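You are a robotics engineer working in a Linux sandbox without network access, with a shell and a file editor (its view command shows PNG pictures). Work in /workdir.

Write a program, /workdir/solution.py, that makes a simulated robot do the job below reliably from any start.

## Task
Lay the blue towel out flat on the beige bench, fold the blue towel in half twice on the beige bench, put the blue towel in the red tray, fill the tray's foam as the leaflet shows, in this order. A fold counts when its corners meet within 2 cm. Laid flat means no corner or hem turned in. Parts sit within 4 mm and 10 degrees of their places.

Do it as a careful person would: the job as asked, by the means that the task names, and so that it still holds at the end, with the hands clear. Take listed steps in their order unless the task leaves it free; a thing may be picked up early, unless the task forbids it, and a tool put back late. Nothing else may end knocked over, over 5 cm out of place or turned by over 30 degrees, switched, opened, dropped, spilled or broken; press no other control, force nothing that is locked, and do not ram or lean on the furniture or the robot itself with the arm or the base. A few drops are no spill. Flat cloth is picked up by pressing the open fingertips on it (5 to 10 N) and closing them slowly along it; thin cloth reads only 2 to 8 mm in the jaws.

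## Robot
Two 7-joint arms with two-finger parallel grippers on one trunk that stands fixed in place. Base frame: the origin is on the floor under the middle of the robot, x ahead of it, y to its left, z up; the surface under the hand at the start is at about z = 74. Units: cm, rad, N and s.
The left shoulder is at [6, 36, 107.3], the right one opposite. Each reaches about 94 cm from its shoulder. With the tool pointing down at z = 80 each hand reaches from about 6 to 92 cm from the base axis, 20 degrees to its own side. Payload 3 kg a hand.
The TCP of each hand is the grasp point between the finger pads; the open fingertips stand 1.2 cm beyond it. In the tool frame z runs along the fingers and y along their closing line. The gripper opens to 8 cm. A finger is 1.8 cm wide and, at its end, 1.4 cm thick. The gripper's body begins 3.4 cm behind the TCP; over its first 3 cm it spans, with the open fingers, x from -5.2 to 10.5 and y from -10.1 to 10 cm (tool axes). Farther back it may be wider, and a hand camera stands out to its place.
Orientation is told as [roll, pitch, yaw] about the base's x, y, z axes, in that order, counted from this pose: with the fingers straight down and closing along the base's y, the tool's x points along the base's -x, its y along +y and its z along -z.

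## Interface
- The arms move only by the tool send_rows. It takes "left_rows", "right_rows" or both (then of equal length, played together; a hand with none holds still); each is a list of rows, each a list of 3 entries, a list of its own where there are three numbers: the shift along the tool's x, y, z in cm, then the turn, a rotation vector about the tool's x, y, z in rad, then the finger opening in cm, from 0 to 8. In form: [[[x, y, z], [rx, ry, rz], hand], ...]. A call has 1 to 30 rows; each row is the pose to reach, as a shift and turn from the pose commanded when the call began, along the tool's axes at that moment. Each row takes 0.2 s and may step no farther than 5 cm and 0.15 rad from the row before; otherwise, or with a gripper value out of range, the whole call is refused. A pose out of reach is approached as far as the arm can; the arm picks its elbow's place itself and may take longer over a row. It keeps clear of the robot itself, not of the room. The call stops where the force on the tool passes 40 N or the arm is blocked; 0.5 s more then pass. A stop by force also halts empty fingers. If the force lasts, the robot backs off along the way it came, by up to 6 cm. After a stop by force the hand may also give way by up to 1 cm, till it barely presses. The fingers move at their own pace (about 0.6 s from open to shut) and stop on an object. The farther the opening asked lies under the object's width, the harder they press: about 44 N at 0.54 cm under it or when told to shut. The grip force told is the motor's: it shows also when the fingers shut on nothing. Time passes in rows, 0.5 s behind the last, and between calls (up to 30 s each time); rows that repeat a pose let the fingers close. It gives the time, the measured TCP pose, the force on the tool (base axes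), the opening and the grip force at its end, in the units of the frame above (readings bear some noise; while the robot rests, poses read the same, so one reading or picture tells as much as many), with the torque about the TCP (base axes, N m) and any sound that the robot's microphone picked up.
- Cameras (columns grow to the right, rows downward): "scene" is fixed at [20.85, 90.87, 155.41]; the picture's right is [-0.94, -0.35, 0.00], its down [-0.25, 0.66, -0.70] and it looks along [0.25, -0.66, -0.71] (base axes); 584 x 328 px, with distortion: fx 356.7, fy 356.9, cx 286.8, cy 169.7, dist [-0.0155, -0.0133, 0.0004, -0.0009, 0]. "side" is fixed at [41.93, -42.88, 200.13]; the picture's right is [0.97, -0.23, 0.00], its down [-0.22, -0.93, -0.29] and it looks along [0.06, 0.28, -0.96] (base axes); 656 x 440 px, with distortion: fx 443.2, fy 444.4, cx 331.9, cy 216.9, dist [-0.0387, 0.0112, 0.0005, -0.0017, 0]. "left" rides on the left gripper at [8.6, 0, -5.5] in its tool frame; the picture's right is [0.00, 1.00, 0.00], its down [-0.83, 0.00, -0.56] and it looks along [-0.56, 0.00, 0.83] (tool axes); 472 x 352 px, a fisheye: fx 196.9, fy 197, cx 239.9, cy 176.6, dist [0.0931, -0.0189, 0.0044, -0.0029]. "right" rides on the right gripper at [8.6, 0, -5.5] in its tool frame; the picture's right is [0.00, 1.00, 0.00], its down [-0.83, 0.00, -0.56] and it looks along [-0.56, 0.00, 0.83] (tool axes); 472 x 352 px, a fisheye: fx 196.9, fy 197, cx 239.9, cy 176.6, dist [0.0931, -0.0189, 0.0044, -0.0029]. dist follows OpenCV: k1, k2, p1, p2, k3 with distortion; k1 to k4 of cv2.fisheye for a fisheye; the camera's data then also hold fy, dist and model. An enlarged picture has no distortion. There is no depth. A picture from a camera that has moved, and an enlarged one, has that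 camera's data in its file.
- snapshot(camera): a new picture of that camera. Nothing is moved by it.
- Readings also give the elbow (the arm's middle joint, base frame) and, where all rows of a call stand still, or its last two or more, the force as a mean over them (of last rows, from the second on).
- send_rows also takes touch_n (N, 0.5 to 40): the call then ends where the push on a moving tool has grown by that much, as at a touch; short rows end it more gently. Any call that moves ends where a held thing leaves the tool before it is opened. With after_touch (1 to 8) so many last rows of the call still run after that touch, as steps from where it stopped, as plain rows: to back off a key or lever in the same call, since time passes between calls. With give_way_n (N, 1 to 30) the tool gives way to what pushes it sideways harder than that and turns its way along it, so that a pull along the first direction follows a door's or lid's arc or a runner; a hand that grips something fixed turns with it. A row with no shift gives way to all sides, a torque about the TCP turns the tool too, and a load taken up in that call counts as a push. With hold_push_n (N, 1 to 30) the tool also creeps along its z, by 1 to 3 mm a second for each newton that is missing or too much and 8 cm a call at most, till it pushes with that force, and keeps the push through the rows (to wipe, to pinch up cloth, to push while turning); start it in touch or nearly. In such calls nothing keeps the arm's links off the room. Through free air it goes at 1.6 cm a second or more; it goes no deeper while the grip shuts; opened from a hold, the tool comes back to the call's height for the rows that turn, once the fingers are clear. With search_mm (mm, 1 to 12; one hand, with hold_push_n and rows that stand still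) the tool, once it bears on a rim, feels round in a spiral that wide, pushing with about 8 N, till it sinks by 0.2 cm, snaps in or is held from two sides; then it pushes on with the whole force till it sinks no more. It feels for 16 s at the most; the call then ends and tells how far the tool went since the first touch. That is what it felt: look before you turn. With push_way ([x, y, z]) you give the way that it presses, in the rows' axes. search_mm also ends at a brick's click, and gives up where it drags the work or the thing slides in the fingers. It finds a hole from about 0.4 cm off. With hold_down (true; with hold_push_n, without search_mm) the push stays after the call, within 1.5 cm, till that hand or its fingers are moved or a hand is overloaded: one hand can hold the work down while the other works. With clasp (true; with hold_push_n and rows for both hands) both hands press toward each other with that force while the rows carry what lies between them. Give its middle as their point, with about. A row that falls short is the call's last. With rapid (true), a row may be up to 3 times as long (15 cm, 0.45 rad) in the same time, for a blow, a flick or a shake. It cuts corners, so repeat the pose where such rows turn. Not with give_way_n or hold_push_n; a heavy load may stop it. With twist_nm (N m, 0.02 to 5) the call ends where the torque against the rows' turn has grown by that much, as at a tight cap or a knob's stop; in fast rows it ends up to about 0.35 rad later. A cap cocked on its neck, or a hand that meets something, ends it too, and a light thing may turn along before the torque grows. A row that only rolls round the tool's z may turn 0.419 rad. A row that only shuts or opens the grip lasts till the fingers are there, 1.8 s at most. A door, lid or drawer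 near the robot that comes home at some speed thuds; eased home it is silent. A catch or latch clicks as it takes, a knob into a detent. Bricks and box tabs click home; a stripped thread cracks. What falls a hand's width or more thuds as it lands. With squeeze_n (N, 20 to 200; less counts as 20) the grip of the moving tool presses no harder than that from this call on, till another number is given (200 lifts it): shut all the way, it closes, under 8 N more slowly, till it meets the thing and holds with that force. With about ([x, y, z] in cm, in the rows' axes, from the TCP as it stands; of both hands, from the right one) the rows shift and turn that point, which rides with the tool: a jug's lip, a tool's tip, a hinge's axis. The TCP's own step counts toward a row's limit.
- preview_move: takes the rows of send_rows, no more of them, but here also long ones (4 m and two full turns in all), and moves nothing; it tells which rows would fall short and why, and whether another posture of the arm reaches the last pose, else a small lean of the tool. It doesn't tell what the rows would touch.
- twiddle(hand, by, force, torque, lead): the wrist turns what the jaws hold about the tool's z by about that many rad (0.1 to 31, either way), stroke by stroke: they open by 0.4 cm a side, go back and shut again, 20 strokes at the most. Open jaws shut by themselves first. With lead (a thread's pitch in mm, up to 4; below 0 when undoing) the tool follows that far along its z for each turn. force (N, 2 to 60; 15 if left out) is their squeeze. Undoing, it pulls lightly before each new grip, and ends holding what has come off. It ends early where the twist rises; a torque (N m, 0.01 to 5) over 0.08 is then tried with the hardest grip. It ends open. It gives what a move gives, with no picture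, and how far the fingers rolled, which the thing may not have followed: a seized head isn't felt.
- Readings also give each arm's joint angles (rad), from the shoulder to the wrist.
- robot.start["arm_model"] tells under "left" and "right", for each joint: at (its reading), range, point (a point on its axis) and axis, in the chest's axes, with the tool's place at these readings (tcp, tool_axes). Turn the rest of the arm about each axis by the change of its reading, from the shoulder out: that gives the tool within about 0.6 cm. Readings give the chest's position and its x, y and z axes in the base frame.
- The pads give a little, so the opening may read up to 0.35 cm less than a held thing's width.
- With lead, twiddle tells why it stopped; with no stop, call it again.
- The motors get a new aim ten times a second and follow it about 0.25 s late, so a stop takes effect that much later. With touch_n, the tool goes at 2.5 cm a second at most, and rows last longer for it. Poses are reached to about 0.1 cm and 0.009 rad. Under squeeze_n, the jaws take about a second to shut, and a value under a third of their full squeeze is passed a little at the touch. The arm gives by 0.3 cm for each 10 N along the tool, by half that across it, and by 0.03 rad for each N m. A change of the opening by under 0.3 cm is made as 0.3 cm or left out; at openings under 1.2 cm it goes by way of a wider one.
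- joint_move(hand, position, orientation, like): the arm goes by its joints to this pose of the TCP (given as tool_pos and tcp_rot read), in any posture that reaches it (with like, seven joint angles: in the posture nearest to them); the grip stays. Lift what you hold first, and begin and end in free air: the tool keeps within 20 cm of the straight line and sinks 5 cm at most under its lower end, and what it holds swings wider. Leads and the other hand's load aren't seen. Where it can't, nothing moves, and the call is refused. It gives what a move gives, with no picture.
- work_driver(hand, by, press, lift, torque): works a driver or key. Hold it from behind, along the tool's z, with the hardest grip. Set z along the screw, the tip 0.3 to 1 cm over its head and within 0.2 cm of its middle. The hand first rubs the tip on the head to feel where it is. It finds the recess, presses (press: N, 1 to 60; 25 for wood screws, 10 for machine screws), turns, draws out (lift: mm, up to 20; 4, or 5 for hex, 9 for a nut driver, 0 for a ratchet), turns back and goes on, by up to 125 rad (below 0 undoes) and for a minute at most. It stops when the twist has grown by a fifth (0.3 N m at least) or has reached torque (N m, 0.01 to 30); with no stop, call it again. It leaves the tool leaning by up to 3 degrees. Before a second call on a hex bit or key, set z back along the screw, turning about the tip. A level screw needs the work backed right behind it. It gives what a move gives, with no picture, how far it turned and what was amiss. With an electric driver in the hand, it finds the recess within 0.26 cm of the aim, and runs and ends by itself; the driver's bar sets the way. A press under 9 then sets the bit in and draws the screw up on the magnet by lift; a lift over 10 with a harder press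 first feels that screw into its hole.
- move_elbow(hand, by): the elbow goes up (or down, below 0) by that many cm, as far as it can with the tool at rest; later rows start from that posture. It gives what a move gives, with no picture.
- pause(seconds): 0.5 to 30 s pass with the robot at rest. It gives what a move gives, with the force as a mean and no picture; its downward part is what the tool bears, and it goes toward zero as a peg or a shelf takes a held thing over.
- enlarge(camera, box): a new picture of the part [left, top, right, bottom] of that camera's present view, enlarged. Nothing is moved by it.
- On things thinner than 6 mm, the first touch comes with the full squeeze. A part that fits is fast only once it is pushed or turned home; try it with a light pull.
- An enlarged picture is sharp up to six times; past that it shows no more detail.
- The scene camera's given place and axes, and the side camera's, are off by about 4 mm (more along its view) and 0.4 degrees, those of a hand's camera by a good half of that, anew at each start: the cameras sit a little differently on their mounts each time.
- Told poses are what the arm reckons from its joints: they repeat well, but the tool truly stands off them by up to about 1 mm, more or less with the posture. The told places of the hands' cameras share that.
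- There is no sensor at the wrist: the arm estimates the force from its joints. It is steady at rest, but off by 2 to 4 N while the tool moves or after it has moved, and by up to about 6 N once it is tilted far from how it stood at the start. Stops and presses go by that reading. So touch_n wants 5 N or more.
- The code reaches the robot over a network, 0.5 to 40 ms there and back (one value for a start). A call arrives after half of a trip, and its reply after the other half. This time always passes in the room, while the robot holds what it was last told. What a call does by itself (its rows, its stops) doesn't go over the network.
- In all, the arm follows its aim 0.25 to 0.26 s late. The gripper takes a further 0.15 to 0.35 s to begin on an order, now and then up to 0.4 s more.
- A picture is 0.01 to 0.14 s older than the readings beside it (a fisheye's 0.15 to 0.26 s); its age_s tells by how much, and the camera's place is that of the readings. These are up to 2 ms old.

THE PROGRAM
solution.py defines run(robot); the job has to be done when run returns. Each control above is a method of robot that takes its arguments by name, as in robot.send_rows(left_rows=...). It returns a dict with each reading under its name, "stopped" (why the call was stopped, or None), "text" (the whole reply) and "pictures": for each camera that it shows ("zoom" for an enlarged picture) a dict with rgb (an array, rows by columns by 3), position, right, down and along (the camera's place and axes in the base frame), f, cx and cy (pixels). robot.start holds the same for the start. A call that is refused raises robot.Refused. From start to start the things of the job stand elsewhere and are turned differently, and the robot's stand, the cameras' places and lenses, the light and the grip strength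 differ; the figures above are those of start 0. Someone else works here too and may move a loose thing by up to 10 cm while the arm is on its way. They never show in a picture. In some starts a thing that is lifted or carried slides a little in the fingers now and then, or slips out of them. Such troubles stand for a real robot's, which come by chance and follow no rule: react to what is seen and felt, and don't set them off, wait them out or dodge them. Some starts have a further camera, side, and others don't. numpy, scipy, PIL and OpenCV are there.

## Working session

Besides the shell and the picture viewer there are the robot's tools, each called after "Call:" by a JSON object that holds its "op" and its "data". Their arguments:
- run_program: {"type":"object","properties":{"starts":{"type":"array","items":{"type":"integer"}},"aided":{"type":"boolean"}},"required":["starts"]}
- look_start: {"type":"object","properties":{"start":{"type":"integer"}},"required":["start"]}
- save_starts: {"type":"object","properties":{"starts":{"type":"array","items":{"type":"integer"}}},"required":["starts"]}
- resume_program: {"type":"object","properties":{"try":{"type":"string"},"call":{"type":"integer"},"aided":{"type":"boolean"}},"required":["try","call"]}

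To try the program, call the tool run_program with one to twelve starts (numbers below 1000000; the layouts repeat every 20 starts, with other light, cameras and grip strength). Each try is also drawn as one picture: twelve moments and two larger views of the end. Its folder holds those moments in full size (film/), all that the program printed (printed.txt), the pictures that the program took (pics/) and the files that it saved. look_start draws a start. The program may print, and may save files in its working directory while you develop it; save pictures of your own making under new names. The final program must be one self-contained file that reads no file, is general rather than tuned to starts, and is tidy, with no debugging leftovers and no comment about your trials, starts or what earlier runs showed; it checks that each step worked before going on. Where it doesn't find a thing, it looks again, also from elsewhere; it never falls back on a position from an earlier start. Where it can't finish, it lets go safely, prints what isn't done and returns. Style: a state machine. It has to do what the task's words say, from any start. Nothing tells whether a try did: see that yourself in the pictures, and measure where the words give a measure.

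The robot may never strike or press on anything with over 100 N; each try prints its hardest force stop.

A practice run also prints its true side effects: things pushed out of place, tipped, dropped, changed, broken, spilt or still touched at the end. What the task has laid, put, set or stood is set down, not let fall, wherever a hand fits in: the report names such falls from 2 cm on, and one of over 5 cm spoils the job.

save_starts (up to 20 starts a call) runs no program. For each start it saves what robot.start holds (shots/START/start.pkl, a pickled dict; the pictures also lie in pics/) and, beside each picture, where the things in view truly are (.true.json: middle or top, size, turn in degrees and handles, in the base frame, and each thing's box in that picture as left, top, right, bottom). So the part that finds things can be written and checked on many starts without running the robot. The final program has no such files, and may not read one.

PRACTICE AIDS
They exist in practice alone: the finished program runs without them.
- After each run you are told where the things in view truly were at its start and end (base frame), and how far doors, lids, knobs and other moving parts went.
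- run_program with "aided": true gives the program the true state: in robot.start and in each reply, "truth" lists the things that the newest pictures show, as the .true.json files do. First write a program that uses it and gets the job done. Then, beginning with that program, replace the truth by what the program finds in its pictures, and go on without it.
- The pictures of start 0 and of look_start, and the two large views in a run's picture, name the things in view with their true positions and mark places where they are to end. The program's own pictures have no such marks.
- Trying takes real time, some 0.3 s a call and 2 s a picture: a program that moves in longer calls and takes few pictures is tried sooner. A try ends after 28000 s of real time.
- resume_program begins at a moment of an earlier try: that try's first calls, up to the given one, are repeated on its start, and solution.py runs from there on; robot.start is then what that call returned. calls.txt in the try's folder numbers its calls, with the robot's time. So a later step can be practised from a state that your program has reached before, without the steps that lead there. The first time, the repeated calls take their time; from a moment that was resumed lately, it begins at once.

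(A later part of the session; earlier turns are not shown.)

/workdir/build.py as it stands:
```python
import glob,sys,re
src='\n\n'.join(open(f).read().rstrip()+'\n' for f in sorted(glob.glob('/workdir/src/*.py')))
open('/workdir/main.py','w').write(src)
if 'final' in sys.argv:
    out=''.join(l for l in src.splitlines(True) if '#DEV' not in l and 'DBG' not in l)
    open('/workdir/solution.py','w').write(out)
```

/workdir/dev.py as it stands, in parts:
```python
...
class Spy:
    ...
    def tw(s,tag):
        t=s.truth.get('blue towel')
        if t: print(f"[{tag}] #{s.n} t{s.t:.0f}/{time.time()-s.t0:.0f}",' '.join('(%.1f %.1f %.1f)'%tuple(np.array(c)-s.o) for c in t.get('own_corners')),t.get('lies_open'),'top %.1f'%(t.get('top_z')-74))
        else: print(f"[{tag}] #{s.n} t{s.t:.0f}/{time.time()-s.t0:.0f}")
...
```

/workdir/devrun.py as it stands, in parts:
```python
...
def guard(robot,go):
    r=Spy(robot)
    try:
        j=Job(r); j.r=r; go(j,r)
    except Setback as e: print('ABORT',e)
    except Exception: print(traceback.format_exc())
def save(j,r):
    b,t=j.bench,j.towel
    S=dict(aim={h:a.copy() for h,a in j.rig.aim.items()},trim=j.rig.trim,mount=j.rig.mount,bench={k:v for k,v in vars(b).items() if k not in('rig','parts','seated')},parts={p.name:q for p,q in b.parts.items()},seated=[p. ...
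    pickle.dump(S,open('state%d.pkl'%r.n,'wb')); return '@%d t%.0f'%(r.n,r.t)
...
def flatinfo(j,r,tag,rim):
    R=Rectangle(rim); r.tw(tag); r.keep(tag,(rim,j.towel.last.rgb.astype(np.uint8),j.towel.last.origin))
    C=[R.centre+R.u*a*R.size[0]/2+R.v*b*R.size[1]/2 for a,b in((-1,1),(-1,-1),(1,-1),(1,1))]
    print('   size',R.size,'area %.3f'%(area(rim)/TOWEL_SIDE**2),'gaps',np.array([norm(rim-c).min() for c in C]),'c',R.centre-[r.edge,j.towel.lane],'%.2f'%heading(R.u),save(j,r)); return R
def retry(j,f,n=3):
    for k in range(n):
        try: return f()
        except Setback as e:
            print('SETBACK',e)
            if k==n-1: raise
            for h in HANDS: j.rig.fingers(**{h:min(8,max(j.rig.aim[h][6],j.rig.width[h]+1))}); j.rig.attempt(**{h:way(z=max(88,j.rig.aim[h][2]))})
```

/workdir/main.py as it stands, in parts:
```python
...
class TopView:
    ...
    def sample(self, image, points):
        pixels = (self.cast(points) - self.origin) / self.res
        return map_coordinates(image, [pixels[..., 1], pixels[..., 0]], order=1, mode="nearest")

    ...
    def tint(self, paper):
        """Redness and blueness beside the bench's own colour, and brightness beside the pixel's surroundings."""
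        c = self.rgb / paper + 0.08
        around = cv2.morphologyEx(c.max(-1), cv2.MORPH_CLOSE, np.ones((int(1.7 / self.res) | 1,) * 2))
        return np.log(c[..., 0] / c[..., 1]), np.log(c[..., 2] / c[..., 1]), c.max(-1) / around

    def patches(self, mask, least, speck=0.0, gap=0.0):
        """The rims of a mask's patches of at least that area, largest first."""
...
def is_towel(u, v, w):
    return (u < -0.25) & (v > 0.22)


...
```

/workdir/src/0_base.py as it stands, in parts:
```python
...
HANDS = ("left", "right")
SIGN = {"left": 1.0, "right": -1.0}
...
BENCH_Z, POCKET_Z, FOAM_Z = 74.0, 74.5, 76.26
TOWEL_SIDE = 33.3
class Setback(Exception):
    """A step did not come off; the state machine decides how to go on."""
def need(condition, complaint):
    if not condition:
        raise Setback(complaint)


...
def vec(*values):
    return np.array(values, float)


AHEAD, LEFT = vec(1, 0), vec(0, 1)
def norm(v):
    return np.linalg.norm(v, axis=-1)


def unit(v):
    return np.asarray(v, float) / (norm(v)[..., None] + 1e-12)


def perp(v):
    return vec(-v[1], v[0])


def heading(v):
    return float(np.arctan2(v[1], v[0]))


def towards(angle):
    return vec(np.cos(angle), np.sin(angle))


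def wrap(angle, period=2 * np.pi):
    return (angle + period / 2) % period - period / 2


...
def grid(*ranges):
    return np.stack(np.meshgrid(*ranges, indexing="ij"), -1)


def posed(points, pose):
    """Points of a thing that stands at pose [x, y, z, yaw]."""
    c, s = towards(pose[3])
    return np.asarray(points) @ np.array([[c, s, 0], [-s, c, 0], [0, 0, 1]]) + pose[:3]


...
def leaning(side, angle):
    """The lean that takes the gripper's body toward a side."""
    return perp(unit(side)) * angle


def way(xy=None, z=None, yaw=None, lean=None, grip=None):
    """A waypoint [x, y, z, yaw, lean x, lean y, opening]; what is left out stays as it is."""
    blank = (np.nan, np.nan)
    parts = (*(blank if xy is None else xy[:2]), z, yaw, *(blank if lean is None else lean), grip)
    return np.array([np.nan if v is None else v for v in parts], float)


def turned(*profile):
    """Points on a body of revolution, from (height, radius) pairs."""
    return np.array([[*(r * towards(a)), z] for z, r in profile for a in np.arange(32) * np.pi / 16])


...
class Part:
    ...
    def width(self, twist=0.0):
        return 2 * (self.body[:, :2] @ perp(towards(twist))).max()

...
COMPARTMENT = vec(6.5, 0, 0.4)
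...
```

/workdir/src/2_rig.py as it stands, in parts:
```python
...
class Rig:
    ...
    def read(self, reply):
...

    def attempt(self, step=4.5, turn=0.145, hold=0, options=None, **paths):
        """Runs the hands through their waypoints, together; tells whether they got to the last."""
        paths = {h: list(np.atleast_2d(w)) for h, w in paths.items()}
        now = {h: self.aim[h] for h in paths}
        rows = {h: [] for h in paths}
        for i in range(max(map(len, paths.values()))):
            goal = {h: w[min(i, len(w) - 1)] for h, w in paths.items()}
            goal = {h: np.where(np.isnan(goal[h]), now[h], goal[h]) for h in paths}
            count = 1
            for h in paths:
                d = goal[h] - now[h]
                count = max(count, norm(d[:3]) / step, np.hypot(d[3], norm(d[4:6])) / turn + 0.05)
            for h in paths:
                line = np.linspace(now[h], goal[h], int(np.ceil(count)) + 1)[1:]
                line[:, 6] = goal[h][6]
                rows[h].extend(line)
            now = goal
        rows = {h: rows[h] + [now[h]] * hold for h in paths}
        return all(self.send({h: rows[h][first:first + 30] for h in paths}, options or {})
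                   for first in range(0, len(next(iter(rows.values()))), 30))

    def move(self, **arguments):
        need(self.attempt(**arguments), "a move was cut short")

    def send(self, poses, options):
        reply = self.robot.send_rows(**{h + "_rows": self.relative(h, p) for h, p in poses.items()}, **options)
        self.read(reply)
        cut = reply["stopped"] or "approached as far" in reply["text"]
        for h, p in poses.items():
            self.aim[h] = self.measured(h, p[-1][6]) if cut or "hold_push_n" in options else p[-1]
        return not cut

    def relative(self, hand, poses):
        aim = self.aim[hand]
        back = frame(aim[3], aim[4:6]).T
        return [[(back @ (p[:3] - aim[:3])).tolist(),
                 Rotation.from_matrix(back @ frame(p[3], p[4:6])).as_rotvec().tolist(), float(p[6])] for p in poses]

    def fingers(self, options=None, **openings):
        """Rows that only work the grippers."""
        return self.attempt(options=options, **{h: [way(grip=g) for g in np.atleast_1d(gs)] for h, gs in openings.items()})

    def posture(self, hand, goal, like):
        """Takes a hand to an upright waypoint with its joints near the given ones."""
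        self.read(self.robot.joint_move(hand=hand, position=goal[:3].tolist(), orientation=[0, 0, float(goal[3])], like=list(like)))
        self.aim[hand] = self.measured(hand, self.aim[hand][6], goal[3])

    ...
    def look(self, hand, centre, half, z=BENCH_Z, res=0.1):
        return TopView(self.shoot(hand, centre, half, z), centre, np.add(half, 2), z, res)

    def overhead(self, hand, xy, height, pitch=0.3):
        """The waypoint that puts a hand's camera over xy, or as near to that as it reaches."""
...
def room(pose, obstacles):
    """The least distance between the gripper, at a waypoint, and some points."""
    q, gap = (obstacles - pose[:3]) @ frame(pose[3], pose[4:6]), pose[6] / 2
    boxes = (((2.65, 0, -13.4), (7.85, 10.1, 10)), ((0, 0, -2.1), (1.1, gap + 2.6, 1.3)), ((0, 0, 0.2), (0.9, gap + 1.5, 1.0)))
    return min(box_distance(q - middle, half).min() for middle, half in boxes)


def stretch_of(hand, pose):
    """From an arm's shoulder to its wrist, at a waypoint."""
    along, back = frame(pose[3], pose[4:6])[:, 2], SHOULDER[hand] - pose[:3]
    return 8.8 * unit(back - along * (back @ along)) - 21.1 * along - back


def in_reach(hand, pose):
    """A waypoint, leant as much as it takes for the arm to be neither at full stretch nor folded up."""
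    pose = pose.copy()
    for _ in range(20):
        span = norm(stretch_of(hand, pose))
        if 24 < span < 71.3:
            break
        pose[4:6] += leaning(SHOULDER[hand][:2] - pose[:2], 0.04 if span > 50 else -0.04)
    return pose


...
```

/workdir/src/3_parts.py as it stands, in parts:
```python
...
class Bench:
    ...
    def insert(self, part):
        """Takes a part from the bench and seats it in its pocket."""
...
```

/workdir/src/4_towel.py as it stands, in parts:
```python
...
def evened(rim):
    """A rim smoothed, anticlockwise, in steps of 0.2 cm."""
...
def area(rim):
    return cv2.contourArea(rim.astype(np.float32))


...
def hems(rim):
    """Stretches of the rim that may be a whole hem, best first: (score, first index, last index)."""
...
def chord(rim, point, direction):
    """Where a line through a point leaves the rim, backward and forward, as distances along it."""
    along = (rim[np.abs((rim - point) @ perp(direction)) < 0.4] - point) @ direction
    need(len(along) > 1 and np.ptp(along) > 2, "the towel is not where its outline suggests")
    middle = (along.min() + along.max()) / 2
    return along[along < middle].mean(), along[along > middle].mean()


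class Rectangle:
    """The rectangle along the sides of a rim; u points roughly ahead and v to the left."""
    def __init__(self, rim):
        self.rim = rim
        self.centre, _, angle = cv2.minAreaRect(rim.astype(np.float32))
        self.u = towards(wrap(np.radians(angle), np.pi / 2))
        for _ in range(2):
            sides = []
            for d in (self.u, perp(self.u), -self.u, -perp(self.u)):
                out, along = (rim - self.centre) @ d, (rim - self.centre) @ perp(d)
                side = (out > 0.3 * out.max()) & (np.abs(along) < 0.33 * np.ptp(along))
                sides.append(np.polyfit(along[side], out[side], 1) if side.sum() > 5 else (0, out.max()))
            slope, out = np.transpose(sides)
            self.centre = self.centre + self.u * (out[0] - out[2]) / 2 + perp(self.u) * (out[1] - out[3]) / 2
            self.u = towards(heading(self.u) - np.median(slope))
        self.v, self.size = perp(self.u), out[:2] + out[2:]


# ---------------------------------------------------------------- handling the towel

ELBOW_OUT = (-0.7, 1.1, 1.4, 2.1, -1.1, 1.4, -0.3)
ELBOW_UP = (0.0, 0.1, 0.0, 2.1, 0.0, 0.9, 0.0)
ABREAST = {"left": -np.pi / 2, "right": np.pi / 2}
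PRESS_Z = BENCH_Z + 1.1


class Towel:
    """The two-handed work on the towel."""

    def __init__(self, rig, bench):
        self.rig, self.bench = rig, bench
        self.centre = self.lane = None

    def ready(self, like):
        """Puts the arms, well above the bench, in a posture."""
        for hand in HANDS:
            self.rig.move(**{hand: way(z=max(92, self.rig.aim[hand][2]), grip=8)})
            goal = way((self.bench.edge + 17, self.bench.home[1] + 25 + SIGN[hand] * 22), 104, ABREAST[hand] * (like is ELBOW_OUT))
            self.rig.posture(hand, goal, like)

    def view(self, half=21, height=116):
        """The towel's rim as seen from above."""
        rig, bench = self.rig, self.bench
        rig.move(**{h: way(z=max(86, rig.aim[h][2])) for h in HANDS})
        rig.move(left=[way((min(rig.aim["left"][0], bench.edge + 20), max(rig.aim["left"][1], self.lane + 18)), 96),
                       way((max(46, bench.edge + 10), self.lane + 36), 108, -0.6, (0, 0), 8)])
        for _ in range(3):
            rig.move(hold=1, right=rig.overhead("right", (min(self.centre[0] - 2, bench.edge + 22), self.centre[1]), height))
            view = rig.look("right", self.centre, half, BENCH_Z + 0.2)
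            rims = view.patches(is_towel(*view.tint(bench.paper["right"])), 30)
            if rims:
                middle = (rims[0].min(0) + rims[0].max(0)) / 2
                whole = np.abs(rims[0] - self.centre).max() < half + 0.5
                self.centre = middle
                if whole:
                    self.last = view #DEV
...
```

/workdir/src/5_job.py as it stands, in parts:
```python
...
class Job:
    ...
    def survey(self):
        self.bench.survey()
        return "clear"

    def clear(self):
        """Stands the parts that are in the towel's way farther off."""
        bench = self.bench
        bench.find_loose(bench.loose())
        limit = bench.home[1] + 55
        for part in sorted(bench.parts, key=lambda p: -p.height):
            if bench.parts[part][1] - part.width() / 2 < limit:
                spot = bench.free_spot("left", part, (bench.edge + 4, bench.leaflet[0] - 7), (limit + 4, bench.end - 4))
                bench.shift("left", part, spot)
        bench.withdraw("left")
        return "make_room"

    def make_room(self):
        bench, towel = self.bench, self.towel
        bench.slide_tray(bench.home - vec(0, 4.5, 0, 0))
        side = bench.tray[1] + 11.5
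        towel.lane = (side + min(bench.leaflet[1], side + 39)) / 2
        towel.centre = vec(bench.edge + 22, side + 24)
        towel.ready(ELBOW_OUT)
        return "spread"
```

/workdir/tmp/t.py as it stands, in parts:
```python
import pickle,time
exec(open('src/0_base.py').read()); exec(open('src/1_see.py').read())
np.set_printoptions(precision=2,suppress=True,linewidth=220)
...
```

View /workdir/tmp/a.png

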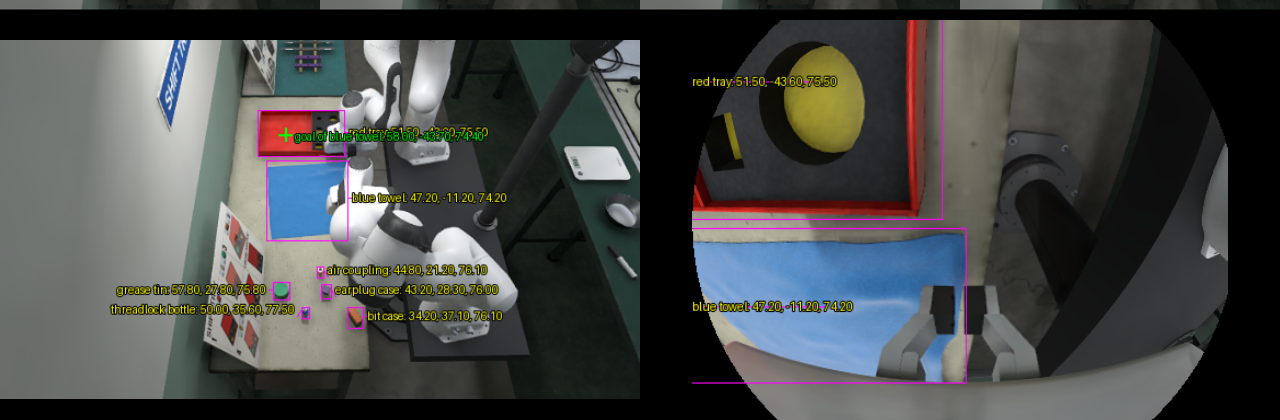

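```bash
cd /workdir; python - <<'E'
import re
p='src/2_rig.py'; s=open(p).read()
a=s.index('    def attempt('); b=s.index('    def move(')
s=s[:a]+'''    def rows(self, paths, step, turn):
        """Poses in small steps through each hand's waypoints, the hands keeping time."""
        paths = {h: list(np.atleast_2d(w)) for h, w in paths.items()}
        rows = {h: [self.aim[h]] for h in paths}
        for i in range(max(map(len, paths.values()))):
            goals = {h: filled(w[min(i, len(w) - 1)], rows[h][-1]) for h, w in paths.items()}
            count = max(max(norm(d[:3]) / step, np.hypot(d[3], norm(d[4:6])) / turn + 0.05)
                        for d in (goals[h] - rows[h][-1] for h in paths))
            for h in paths:
                line = np.linspace(rows[h][-1], goals[h], int(np.ceil(count)) + 1)[1:]
                line[:, 6] = goals[h][6]
                rows[h].extend(line)
        return {h: poses[1:] for h, poses in rows.items()}

    def feasible(self, **paths):
        """Whether the arms could run through waypoints without falling short."""
        rows = {h + "_rows": self.relative(h, poses) for h, poses in self.rows(paths, 10, 0.5).items()}
        return "fall short" not in self.robot.preview_move(**rows)["text"]

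    def attempt(self, step=4.5, turn=0.145, hold=0, options=None, **paths):
        """Runs the hands through their waypoints, together; tells whether they got to the last."""
        rows = {h: poses + poses[-1:] * hold for h, poses in self.rows(paths, step, turn).items()}
        return all(self.send({h: rows[h][first:first + 30] for h in paths}, options or {})
                   for first in range(0, len(next(iter(rows.values()))), 30))

'''+s[b:]
s=s.replace('''def in_reach(hand, pose):''','''def in_reach(hand, pose, least=24):''').replace("if 24 < span < 71.3:","if least < span < 71.3:")
open(p,'w').write(s)

p='src/0_base.py'; s=open(p).read()
s=s.replace('''def turned(*profile):''','''def filled(waypoint, before):
    return np.where(np.isnan(waypoint), before, waypoint)


def turned(*profile):''')
open(p,'w').write(s)

p='src/4_towel.py'; s=open(p).read()
a=s.index('        self.v, self.size = perp(self.u)')
s=s[:a]+'''        self.v, self.size = perp(self.u), out[:2] + out[2:]

    def corner_gap(self):
        """How far the rim is from the rectangle's corners, at most."""
        corners = self.centre + grid([-0.5, 0.5], [-0.5, 0.5]).reshape(-1, 2) * self.size @ np.array([self.u, self.v])
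        return norm(self.rim[:, None] - corners).min(0).max()


def folds_shown(rim):
    """0, 1 or 2 if the rim is that of the towel lying flat or neatly folded so many times, else None."""
    box = Rectangle(rim)
    short, long = sorted(box.size)
    whole = area(rim) > 0.96 * short * long
    if whole and short > 32.0 and box.corner_gap() < 1.1:
        return 0
    if whole and 15.5 < short < 17.6 and 32.0 < long < 34.6 and box.corner_gap() < 2.0:
        return 1
    if area(rim) > 0.92 * short * long and short > 15 and long < 18.2:
        return 2


# ---------------------------------------------------------------- handling the towel

ELBOW_OUT = (-0.7, 1.1, 1.4, 2.1, -1.1, 1.4, -0.3)
ELBOW_UP = (0.0, 0.1, 0.0, 2.1, 0.0, 0.9, 0.0)
ABREAST = {"left": -np.pi / 2, "right": np.pi / 2}
PRESS_Z = BENCH_Z + 1.1


def pair(centre, z, span, splay=0.0, back=0.0, turn=0.0):
    """Waypoints for both hands abreast, leaning apart and back toward the robot; turn swings the pair round."""
    out = {h: towards(turn + SIGN[h] * np.pi / 2) for h in HANDS}
    return {h: way(centre + out[h] * span / 2, z, ABREAST[h] + turn, leaning(out[h], splay) + leaning(-AHEAD, back)) for h in HANDS}


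class Towel:
    """The two-handed work on the towel."""

    def __init__(self, rig, bench):
        self.rig, self.bench = rig, bench
        self.centre = self.lane = None

    def ready(self, like):
        """Puts the arms, well above the bench, in a posture."""
        for hand in HANDS:
            self.rig.move(**{hand: way(z=max(92, self.rig.aim[hand][2]), grip=8)})
            goal = way((self.bench.edge + 17, self.bench.home[1] + 25 + SIGN[hand] * 22), 104, ABREAST[hand] * (like is ELBOW_OUT))
            self.rig.posture(hand, goal, like)

    def stand_back(self):
        """Takes both hands up off the towel, and the left one aside."""
        rig, paths = self.rig, {}
        for hand, pose in rig.aim.items():
            y = SIGN[hand] * max(SIGN[hand] * pose[1], SIGN[hand] * self.centre[1] + 14)
            up = way((np.clip(pose[0], 44, self.bench.edge + 20), y), max(94, pose[2]), pose[3], (0, 0), pose[6])
            paths[hand] = [way(z=max(pose[2], min(pose[2] + 4, 83))), in_reach(hand, up, 27)]
        paths["left"].append(way((max(46, self.bench.edge + 10), self.lane + 38), 108, -0.9, (0, 0), 8))
        rig.move(**paths)

    def view(self, half=21, height=116):
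        """The towel's rim as seen from above."""
        rig, bench = self.rig, self.bench
        self.stand_back()
        for _ in range(3):
            rig.move(hold=1, right=rig.overhead("right", (min(self.centre[0] - 2, bench.edge + 22), self.centre[1]), height))
            view = rig.look("right", self.centre, half, BENCH_Z + 0.2)
            rims = view.patches(is_towel(*view.tint(bench.paper["right"])), 30)
            if rims:
                middle = (rims[0].min(0) + rims[0].max(0)) / 2
                whole = np.abs(rims[0] - self.centre).max() < half + 0.5
                self.centre = middle
                if whole:
                    self.last = view #DEV
                    return evened(rims[0])
            half, height = half + 6, min(height + 8, 126)
        raise Setback("the towel is not in sight")

    def sweep(self, *pairs, **arguments):
        """Moves both hands, with the towel, through pairs of waypoints."""
        self.rig.move(**{h: [in_reach(h, filled(p[h], self.rig.aim[h]), 27) for p in pairs] for h in HANDS}, **arguments)

    # ----- taking hold

    def stances(self, hand, xy, yaw, opening):
        """Ways to set open fingertips on a point, square to a yaw and clear of the things around: (cost, waypoint)."""
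        obstacles, found = self.bench.obstacles(), []
        for quarter, lean in product((-1, 0, 1, 2), (0, -0.25, 0.25, 0.5)):
            turn = ABREAST[hand] + wrap(yaw + quarter * np.pi / 2 - ABREAST[hand])
            pose = way(xy, PRESS_Z + 0.7 * abs(lean), turn, leaning(towards(turn), lean), opening)
            if room(pose, obstacles) > 0.5 and 25 < norm(stretch_of(hand, pose)) < 71.3:
                found.append((abs(turn - ABREAST[hand]) + 2 * abs(lean) + lean + 0.8 * abs(quarter), pose))
        return found

    def approach(self, grasps):
        """Paths that bring the hands from well above to just over their grasps."""
        return {h: [in_reach(h, filled(way(z=z), g), 27) for z in (103 if g[0] > self.bench.edge + 18 else 92, 84)]
                + [filled(way(z=PRESS_Z + 2 + 0.7 * norm(g[4:6])), g)] for h, g in grasps.items()}

    def press(self, grasps, depth=0.0):
        """Brings the fingertips down on the towel."""
        rig = self.rig
        heights = {h: PRESS_Z - depth + 0.7 * norm(g[4:6]) for h, g in grasps.items()}
        rig.move(**{h: way(z=z + 0.9) for h, z in heights.items()})
        rig.attempt(step=0.25, hold=1, **{h: way(z=z) for h, z in heights.items()})
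        print('  press', [(round(rig.pos[h][2], 2), round(rig.force[h][2])) for h in grasps], end='') #DEV

    def pinch(self, grasps):
        """Gathers a ridge of cloth between the fingers and lifts it a little."""
        self.rig.move(**self.approach(grasps))
        self.press(grasps)
        self.rig.fingers({"squeeze_n": 200}, **{h: [*np.linspace(g[6], 1.4, 5)[1:], 0, 0, 0] for h, g in grasps.items()})
        self.lift(list(grasps))

    def lift(self, hands):
        rig = self.rig
        if max(rig.width[h] for h in hands) > 0.9:
            rig.fingers(**{h: 0 for h in hands})
        rig.attempt(step=1.0, **{h: way(z=BENCH_Z + 4.5) for h in hands})
        print(' lifted', [rig.width[h] for h in hands]) #DEV
        need(min(rig.width[h] for h in hands) > 0.12, "a hand missed the towel")

    def tauten(self, poses, span, tries):
        """Draws the hands apart till the towel pulls; poses gives their waypoints for a span. Gives the span short of that."""
        rig = self.rig
        self.sweep(poses(span), hold=2)
        slack = rig.force["right"][1] - rig.force["left"][1]
        for _ in range(tries):
            span += 0.6
            self.sweep(poses(span), hold=1)
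            if rig.force["right"][1] - rig.force["left"][1] - slack > 4.5:
                break
        print('  span %.1f' % span) #DEV
        return span - 0.6

    # ----- laying it flat

    def hem_grasps(self, rim):
        """Grasps at the ends of the best hem that both hands can get at, and the turns that bring the hem across."""
        for _, *ends in hems(rim)[:4]:
            options, turns = [], {}
            for hand, (k, sense) in zip(HANDS, sorted(zip(ends, (1, -1)), key=lambda end: -rim[end[0], 1])):
                along = unit(rim[(k + sense * 22) % len(rim)] - rim[(k + sense * 3) % len(rim)])
                turns[hand] = wrap(heading(along) - ABREAST[hand])
                options.append(self.stances(hand, rim[k] + 1.8 * along + 1.5 * sense * perp(along), ABREAST[hand] + turns[hand], 4.0))
            for left, right in sorted(product(*options), key=lambda both: both[0][0] + both[1][0])[:12]:
                grasps = {"left": left[1], "right": right[1]}
                if self.rig.feasible(**self.approach(grasps)):
                    print('  hem %.1f' % _, [np.round(g[:6] - [self.bench.edge, self.lane, 74, 0, 0, 0], 1) for g in grasps.values()]) #DEV
                    return grasps, turns
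        raise Setback("no hem of the towel can be got at")

    def spread(self, rim):
        """Lifts the towel by the ends of a hem and lays it toward the robot, till that hem hangs over the bench's edge."""
        grasps, turns = self.hem_grasps(rim)
        self.pinch(grasps)
        yaws = {h: np.clip(g[3] - turns[h], *sorted((0, ABREAST[h]))) for h, g in grasps.items()}

        def held(x, z, span, back=0.0):
            return {h: filled(way(yaw=yaws[h]), p) for h, p in pair(vec(self.bench.edge + x, self.lane), z, span, back=back).items()}

        self.sweep({h: way(z=86) for h in HANDS}, held(22, 109, 25))
        span = self.tauten(lambda s: held(22, 109, s), 26.4, 8)
        self.sweep(held(36, 107, span, 0.45), hold=3)
        self.sweep(held(35, 103, span, 0.45), held(28, 99, span, 0.2), held(8, 81, span), held(OVER, 78.5, span), step=2.5, hold=1)
        self.rig.fingers(left=[2, 4, 5, 5], right=[2, 4, 5, 5])
        self.centre = vec(self.bench.edge + 14, self.lane)

    def draw_out(self, rim):
        """Draws the towel away from the robot under two fingertips on its far hem, which pulls it straight."""
        box, obstacles, grasps, goals = Rectangle(rim), self.bench.obstacles(), {}, {}
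        for hand in HANDS:
            for aside in SIGN[hand] * np.arange(14.5, 3, -1):
                goals[hand] = in_reach(hand, way((self.bench.edge + TOWEL_SIDE + 1.2, self.lane + aside), PRESS_Z, 0, (0, 0), 0.5))
                if room(goals[hand], obstacles) > 1:
                    break
            point = box.centre + box.v * aside
            grasps[hand] = filled(way(point + box.u * (chord(rim, point, box.u)[1] - 1.6)), goals[hand])
        self.rig.move(**self.approach(grasps))
        self.press(grasps, -0.1)
        self.rig.attempt(step=0.8, hold=1, **{h: way(goal) for h, goal in goals.items()})
        print(' drawn', [self.rig.force[h] for h in HANDS], aside) #DEV
        self.centre = vec(self.bench.edge + 19, self.lane)

    # ----- folding

    def lay_doubled(self, start, span, thickness, splay=0.0):
        """Lays the towel, which hangs doubled from the hands, down toward the robot and lets its crease go."""
        rig = self.rig
        path = ((0, 91.2), (1, 88.2), (5, 85.7), (13.7, 78.5), (17.2, 76.5 + thickness / 2))
        self.sweep(*(pair(start - AHEAD * back, z, span, splay) for back, z in path), step=2)
        rig.attempt(step=0.3, **{h: way(z=PRESS_Z + 0.5 + thickness) for h in HANDS})
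        rig.attempt(hold=1, **{h: [way(rig.aim[h][:2] - AHEAD * 2 * k, PRESS_Z + 0.6 + thickness, grip=4 * k)
                                   for k in np.linspace(0.2, 1, 5)] for h in HANDS})
        self.centre = start - AHEAD * 9.5

    def fold_once(self, rim):
        """Lifts the flat towel by the ends of its midline and lays it down doubled."""
        box, start = Rectangle(rim), vec(self.bench.edge + 26, self.lane)
        right, left = chord(rim, box.centre, box.v)
        middle, span, turn = box.centre + box.v * (left + right) / 2, left - right - 2.8, heading(box.u)
        self.pinch({h: filled(p, way(grip=4.4)) for h, p in pair(middle, PRESS_Z, span, turn=turn).items()})
        self.sweep(pair(middle, 86, span - 1, turn=turn), pair(start, 93, span - 1.2), step=2.5)
        self.lay_doubled(start, self.tauten(lambda s: pair(start, 93, s), span - 0.8, 3), 0.0)

    def fold_twice(self, rim, lane):
        """Lifts the doubled towel by the middles of its crease and its open side, swings it round and lays it down."""
        rig, box, start = self.rig, Rectangle(rim), vec(self.bench.edge + 26, lane)
        crease, hem = (box.centre + box.u * d for d in chord(rim, box.centre, box.u))
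        turn = heading(box.v)
        far = way(hem - box.u * 2.2, None, ABREAST["right"] + turn, leaning(box.u, 0.33), 4.6)
        rig.move(**self.approach({"right": far}))
        self.press({"right": far})
        rig.attempt(step=0.4, hold=1, right=way(hem - box.u * 3.7, rig.pos["right"][2] - 0.1))
        rig.move(hold=1, right=[way(z=77), way(hem - box.u * 2.5, 79)])
        view = rig.look("right", hem, 3, BENCH_Z + 0.15, 0.04)
        line = hem + np.outer(np.arange(-2, 2, 0.05), box.u)
        blue = view.sample(is_towel(*view.tint(self.bench.paper["right"])) * 1.0, np.c_[line, np.full(len(line), view.z)])
        hem = line[0] + box.u * 0.05 * blue.sum()
        grasps = {"left": way(crease + box.u * 1.1, None, ABREAST["left"] + turn, leaning(-box.u, 0.15), 4.6),
                  "right": filled(way(hem - box.u * 0.35), far)}
        self.pinch(grasps)
        middle, span = (grasps["left"][:2] + grasps["right"][:2]) / 2, norm(grasps["left"][:2] - grasps["right"][:2]) - 0.3
        swing = np.linspace(0, 1, 5)
        self.sweep(pair(middle, 86, span, SPLAY, turn=turn), step=2.5)
        self.sweep(*(pair(middle + (start - middle) * k, 93, span, SPLAY, turn=turn * (1 - k)) for k in swing), hold=2)
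        self.lay_doubled(start, span + 0.3, 0.5, SPLAY)

    # ----- stowing

    def stow(self, rim):
        """Scoops up both ends of the last crease and lays the folded towel in the tray's compartment."""
        rig, box = self.rig, Rectangle(rim)
        turn, span, opening = heading(box.u), box.size[1] - 3.2, 5.0
        crease = box.centre - box.u * box.size[0] / 2
        grasps = {h: filled(p, way(grip=opening)) for h, p in
                  pair(crease + box.u * (opening / 2 - 0.4), PRESS_Z, span, SPLAY, 0.05, turn).items()}
        rig.move(**self.approach(grasps))
        self.press(grasps, -0.1)
        rig.attempt(options={"squeeze_n": 200}, **{h: [way(g[:2] + box.u * (opening - max(gap, 0.8)) / 2, rig.pos[h][2] - 0.08, grip=gap)
                                                       for gap in (*np.linspace(opening, 1.4, 5)[1:], 0, 0, 0)] for h, g in grasps.items()})
        self.lift(HANDS)
        self.sweep(pair(crease + box.u * 10, 88, span, SPLAY, turn=turn), pair(crease + box.u * 14, 94, span, SPLAY, turn=turn), step=2.5)
        goal, turn = posed(COMPARTMENT, self.bench.tray)[:2], self.bench.tray[3]
        self.sweep(pair(goal + towards(turn) * 6, 94, span, SPLAY, turn=turn), hold=3)
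        path = ((6, 89), (5, 86.5), (2, 84), (-3.5, 79), (-4.5, 76.8))
        self.sweep(*(pair(goal + towards(turn) * ahead, z, span, SPLAY, turn=turn) for ahead, z in path), step=1.5)
        rig.attempt(hold=1, **{h: [way(rig.aim[h][:2] - towards(turn) * 0.3 * gap, grip=gap) for gap in (1.5, 2.2, 3, 3.6)] for h in HANDS})
        self.centre = goal
'''
s=s.replace("PRESS_Z = BENCH_Z + 1.1\n","PRESS_Z = BENCH_Z + 1.1\nSPLAY = 0.25\nOVER = -3\n")
open(p,'w').write(s)

p='src/5_job.py'; s=open(p).read()
s=s.replace("bench.home - vec(0, 4.5, 0, 0)","bench.home - vec(0, 7, 0, 0)").replace("towel.lane = (side + min(bench.leaflet[1], side + 39)) / 2","towel.lane = side + 19.2\n        bench.heap = bench.heap[:0]").replace("side + 24","side + 26").replace("bench.home[1] + 55","bench.home[1] + 53")
open(p,'w').write(s)
E
python build.py; cat > solution.py <<'E'
import sys
sys.path.insert(0,'/workdir')
from devrun import *
def run(robot): guard(robot,go)
def go(j,r):
    j.survey(); retry(j,j.clear); retry(j,j.make_room); t=j.towel
    rim=t.view(); r.tw('heap'); print(save(j,r)); t.spread(rim); rim=t.view(); flatinfo(j,r,'laid',rim); t.draw_out(rim); rim=t.view(); flatinfo(j,r,'flat',rim)
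    t.fold_once(rim); rim=t.view(); flatinfo(j,r,'fold1',rim)
    t.fold_twice(rim,t.lane+8); rim=t.view(13,105); flatinfo(j,r,'fold2',rim)
E
python - <<'E'
s=open('/workdir/devrun.py').read()
s=s.replace("print('   size',R.size,'area %.3f'%(area(rim)/TOWEL_SIDE**2),'gaps',np.array([norm(rim-c).min() for c in C]),","print('   F',folds_shown(rim),R.size,'fill %.3f'%(area(rim)/R.size.prod()),'gaps',np.round([norm(rim-c).min() for c in C],1),")
open('/workdir/devrun.py','w').write(s)
E
python -c "import main"
```

```text
(no output)
```

Call:
{"op": "run_program", "data": {"starts": [151,158,159,153,140,144], "aided": true}}

```text
start 151: the program ran to its end; ended at 163 s after 89 calls; force stops 0; side effects: none; picture: runs/041_start151/film.png
truly, at the start (base frame, cm): blue towel middle [54.0, -8.9, 76.1], its own corners [[58.1, -9.2, 74.1], [62.0, -15.4, 75.5], [52.7, -20.8, 74.1], [46.8, 2.0, 74.1]], 31% lying open; beige bench top [54.7, -7.0, 74.0], turned -90.0 degrees; red tray top [58.0, -39.0, 74.4], turned -90.0 degrees; grease tin middle [57.8, 27.8, 75.8], turned -38.0 degrees; oil bottle middle [34.1, 21.8, 78.3], turned 126.0 degrees; threadlock bottle middle [33.4, 8.6, 77.5], turned -24.0 degrees; bit case middle [34.2, 37.1, 76.1], turned -61.0 degrees; earplug case middle [43.2, 28.3, 76.0], turned -23.0 degrees; air coupling middle [44.8, 21.2, 76.1], turned 3.0 degrees; leaflet middle [71.4, 31.5, 88.3], turned -90.0 degrees; red tray middle [51.5, -39.0, 75.5], turned -90.0 degrees
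truly, at the end (base frame, cm): blue towel middle [45.4, -15.8, 74.2], its own corners [[53.5, 0.8, 74.4], [53.5, -32.3, 74.3], [53.1, -32.7, 74.3], [53.2, 0.7, 74.1]], 51% lying open; beige bench top [54.7, -7.0, 74.0], turned -90.0 degrees; red tray top [58.0, -46.2, 74.4], turned -90.0 degrees; grease tin middle [57.8, 27.8, 75.8], turned -38.0 degrees; oil bottle middle [34.1, 21.8, 78.3], turned 126.0 degrees; threadlock bottle middle [55.0, 17.7, 77.5], turned -24.0 degrees; bit case middle [34.2, 37.1, 76.1], turned -61.0 degrees; earplug case middle [43.2, 28.3, 76.0], turned -23.0 degrees; air coupling middle [44.8, 21.2, 76.1], turned 3.0 degrees; red tray middle [51.5, -46.2, 75.5], turned -90.0 degrees

start 158: the program ran to its end; ended at 234 s after 128 calls; force stops 2, the hardest at 40 N; side effects: shift towel is still touched; picture: runs/041_start158/film.png
truly, at the start (base frame, cm): blue towel middle [56.2, 10.2, 75.9], its own corners [[58.0, 13.7, 74.1], [65.6, 10.5, 74.1], [64.9, 1.8, 75.0], [44.5, 12.8, 74.1]], 31% lying open; beige bench top [49.8, 13.0, 74.0], turned -90.0 degrees; red tray top [53.0, -19.0, 74.4], turned -90.0 degrees; grease tin middle [40.0, 40.3, 75.8], turned -160.0 degrees; oil bottle middle [32.1, 32.5, 78.3], turned -145.0 degrees; threadlock bottle middle [41.5, 29.6, 77.5], turned -128.0 degrees; bit case middle [37.6, 50.3, 76.1], turned 25.0 degrees; earplug case middle [47.3, 24.5, 76.0], turned 139.0 degrees; air coupling middle [55.1, 56.3, 76.1], turned -89.0 degrees; leaflet middle [66.9, 47.7, 88.3], turned -91.0 degrees; red tray middle [46.5, -19.0, 75.5], turned -90.0 degrees
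truly, at the end (base frame, cm): blue towel middle [39.6, 5.0, 74.8], its own corners [[46.8, 20.9, 75.3], [46.6, -11.0, 74.4], [46.5, -11.6, 74.3], [47.0, 21.1, 75.4]], 47% lying open; beige bench top [49.8, 13.0, 74.0], turned -90.0 degrees; red tray top [53.1, -25.8, 74.4], turned -90.0 degrees; grease tin middle [40.0, 40.3, 75.8], turned -160.0 degrees; oil bottle middle [34.2, 63.3, 78.3], turned -164.0 degrees; threadlock bottle middle [50.2, 38.0, 77.5], turned -115.0 degrees; bit case middle [37.6, 50.3, 76.1], turned 25.0 degrees; earplug case middle [48.0, 47.8, 76.0], turned 0.0 degrees; air coupling middle [55.1, 56.3, 76.1], turned -89.0 degrees; red tray middle [46.6, -25.8, 75.5], turned -90.0 degrees

start 159: the program ran to its end; ended at 218 s after 114 calls; force stops 0; side effects: none; picture: runs/041_start159/film.png
truly, at the start (base frame, cm): blue towel middle [68.7, 7.5, 76.0], its own corners [[73.6, 9.3, 74.1], [78.0, 3.8, 76.2], [71.7, -4.6, 74.1], [58.0, 16.5, 74.2]], 30% lying open; beige bench top [64.7, 3.0, 74.0], turned -90.0 degrees; red tray top [68.0, -29.0, 74.4], turned -90.0 degrees; grease tin middle [66.3, 45.3, 75.8], turned -50.0 degrees; oil bottle middle [53.7, 51.0, 78.3], turned -173.0 degrees; threadlock bottle middle [58.4, 24.5, 77.5], turned 61.0 degrees; bit case middle [66.8, 30.2, 76.1], turned -81.0 degrees; earplug case middle [57.6, 39.5, 76.0], turned 71.0 degrees; air coupling middle [56.4, 19.5, 76.1], turned -114.0 degrees; red tray middle [61.5, -29.0, 75.5], turned -90.0 degrees; leaflet middle [80.8, 37.8, 88.3], turned -91.0 degrees
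truly, at the end (base frame, cm): blue towel middle [55.9, 4.3, 74.6], its own corners [[65.0, -1.8, 74.5], [63.0, -2.9, 74.1], [63.7, -3.9, 74.3], [63.6, -3.6, 75.0]], 25% lying open; beige bench top [64.7, 3.0, 74.0], turned -90.0 degrees; red tray top [68.0, -35.6, 74.4], turned -90.0 degrees; grease tin middle [66.3, 45.3, 75.8], turned -50.0 degrees; oil bottle middle [53.7, 51.0, 78.3], turned -173.0 degrees; threadlock bottle middle [53.5, 29.1, 77.5], turned 19.0 degrees; bit case middle [66.8, 30.2, 76.1], turned -81.0 degrees; earplug case middle [57.6, 39.5, 76.0], turned 71.0 degrees; air coupling middle [44.5, 34.0, 76.1], turned 170.0 degrees; leaflet middle [80.8, 37.8, 88.3], turned -91.0 degrees

start 153: the program ran to its end; ended at 151 s after 80 calls; force stops 0; side effects: shift towel is still touched; picture: runs/041_start153/film.png
truly, at the start (base frame, cm): blue towel middle [61.5, -11.7, 75.9], its own corners [[65.2, -10.1, 74.1], [70.9, -15.6, 75.6], [65.6, -23.0, 75.1], [52.7, -3.4, 74.1]], 31% lying open; beige bench top [59.7, -7.0, 74.0], turned -90.0 degrees; red tray top [63.0, -39.0, 74.4], turned -90.0 degrees; grease tin middle [50.2, 22.5, 75.8], turned 7.0 degrees; oil bottle middle [42.0, 32.1, 78.3], turned -12.0 degrees; threadlock bottle middle [61.6, 21.7, 77.5], turned 20.0 degrees; bit case middle [49.5, 34.5, 76.1], turned -66.0 degrees; earplug case middle [62.0, 33.5, 76.0], turned 24.0 degrees; air coupling middle [41.5, 38.9, 76.1], turned 105.0 degrees; leaflet middle [75.8, 31.4, 88.3], turned -94.0 degrees; red tray middle [56.5, -39.0, 75.5], turned -90.0 degrees
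truly, at the end (base frame, cm): blue towel middle [50.5, -15.2, 74.7], its own corners [[56.5, 0.9, 75.2], [58.8, -30.4, 74.6], [58.8, -30.7, 74.5], [56.7, 1.2, 75.3]], 46% lying open; beige bench top [59.7, -7.0, 74.0], turned -90.0 degrees; red tray top [63.0, -46.3, 74.4], turned -90.0 degrees; grease tin middle [50.2, 22.5, 75.8], turned 7.0 degrees; oil bottle middle [42.0, 32.1, 78.3], turned -12.0 degrees; threadlock bottle middle [61.6, 21.7, 77.5], turned 20.0 degrees; bit case middle [49.5, 34.5, 76.1], turned -66.0 degrees; earplug case middle [62.0, 33.5, 76.0], turned 24.0 degrees; air coupling middle [41.5, 38.9, 76.1], turned 105.0 degrees; red tray middle [56.5, -46.2, 75.5], turned -90.0 degrees

start 140: the program ran to its end; ended at 87 s after 55 calls; force stops 0; side effects: shift towel is still touched; picture: runs/041_start140/film.png
truly, at the start (base frame, cm): blue towel middle [50.6, -1.5, 76.1], its own corners [[53.5, 1.0, 74.1], [61.7, -4.2, 75.8], [54.1, -10.4, 74.1], [37.4, 3.6, 74.1]], 30% lying open; beige bench top [59.7, -2.0, 74.0], turned -90.0 degrees; red tray top [63.0, -34.0, 74.4], turned -90.0 degrees; grease tin middle [38.4, 24.1, 75.8], turned -108.0 degrees; oil bottle middle [51.5, 32.7, 78.3], turned -66.0 degrees; threadlock bottle middle [56.8, 30.6, 77.5], turned -89.0 degrees; bit case middle [62.4, 14.6, 76.1], turned -94.0 degrees; earplug case middle [52.4, 23.7, 76.0], turned 13.0 degrees; air coupling middle [46.4, 45.1, 76.1], turned 60.0 degrees; red tray middle [56.5, -34.0, 75.5], turned -90.0 degrees; leaflet middle [76.2, 33.4, 88.3], turned -91.0 degrees
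truly, at the end (base frame, cm): blue towel middle [60.3, -28.3, 90.0], its own corners [[58.5, -19.0, 74.4], [61.3, -33.1, 82.0], [55.8, -25.0, 106.4], [56.3, -31.6, 81.7]], 10% lying open; beige bench top [59.7, -2.0, 74.0], turned -90.0 degrees; red tray top [63.0, -41.3, 74.4], turned -90.0 degrees; grease tin middle [38.4, 24.1, 75.8], turned -108.0 degrees; oil bottle middle [51.5, 32.7, 78.3], turned -66.0 degrees; threadlock bottle middle [56.8, 30.6, 77.5], turned -89.0 degrees; bit case middle [61.4, 42.7, 76.1], turned -180.0 degrees; earplug case middle [52.4, 23.7, 76.0], turned 13.0 degrees; air coupling middle [46.4, 45.1, 76.1], turned 60.0 degrees; red tray middle [56.5, -41.2, 75.5], turned -90.0 degrees; leaflet middle [76.2, 33.4, 88.3], turned -91.0 degrees

start 144: the program ran to its end; ended at 206 s after 116 calls; force stops 0; side effects: shift towel is still touched; picture: runs/041_start144/film.png
truly, at the start (base frame, cm): blue towel middle [71.4, 5.6, 76.0], its own corners [[73.8, 6.3, 74.1], [79.7, -1.6, 75.3], [75.1, -6.2, 75.9], [62.4, 13.8, 77.1]], 29% lying open; beige bench top [69.7, 3.0, 74.0], turned -90.0 degrees; red tray top [73.0, -29.0, 74.4], turned -90.0 degrees; grease tin middle [65.1, 15.6, 75.8], turned -90.0 degrees; oil bottle middle [50.9, 31.8, 78.3], turned -137.0 degrees; threadlock bottle middle [57.0, 46.1, 77.5], turned 121.0 degrees; bit case middle [68.8, 24.3, 76.1], turned -10.0 degrees; earplug case middle [69.6, 30.0, 76.0], turned -17.0 degrees; air coupling middle [62.7, 37.2, 76.1], turned 115.0 degrees; leaflet middle [86.0, 40.6, 88.3], turned -89.0 degrees; red tray middle [66.5, -29.0, 75.5], turned -90.0 degrees
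truly, at the end (base frame, cm): blue towel middle [60.5, -4.7, 74.8], its own corners [[67.2, 10.8, 75.1], [68.7, -19.8, 74.3], [68.8, -19.9, 74.1], [67.5, 11.1, 75.2]], 46% lying open; beige bench top [69.7, 3.0, 74.0], turned -90.0 degrees; red tray top [73.1, -35.8, 74.4], turned -90.0 degrees; grease tin middle [66.9, 50.1, 75.8], turned -171.0 degrees; oil bottle middle [50.9, 31.8, 78.3], turned -137.0 degrees; threadlock bottle middle [57.0, 46.1, 77.5], turned 121.0 degrees; bit case middle [72.4, 41.2, 76.1], turned 0.0 degrees; earplug case middle [69.6, 30.0, 76.0], turned -17.0 degrees; air coupling middle [62.7, 37.2, 76.1], turned 115.0 degrees; red tray middle [66.6, -35.8, 75.5], turned -90.0 degrees
```

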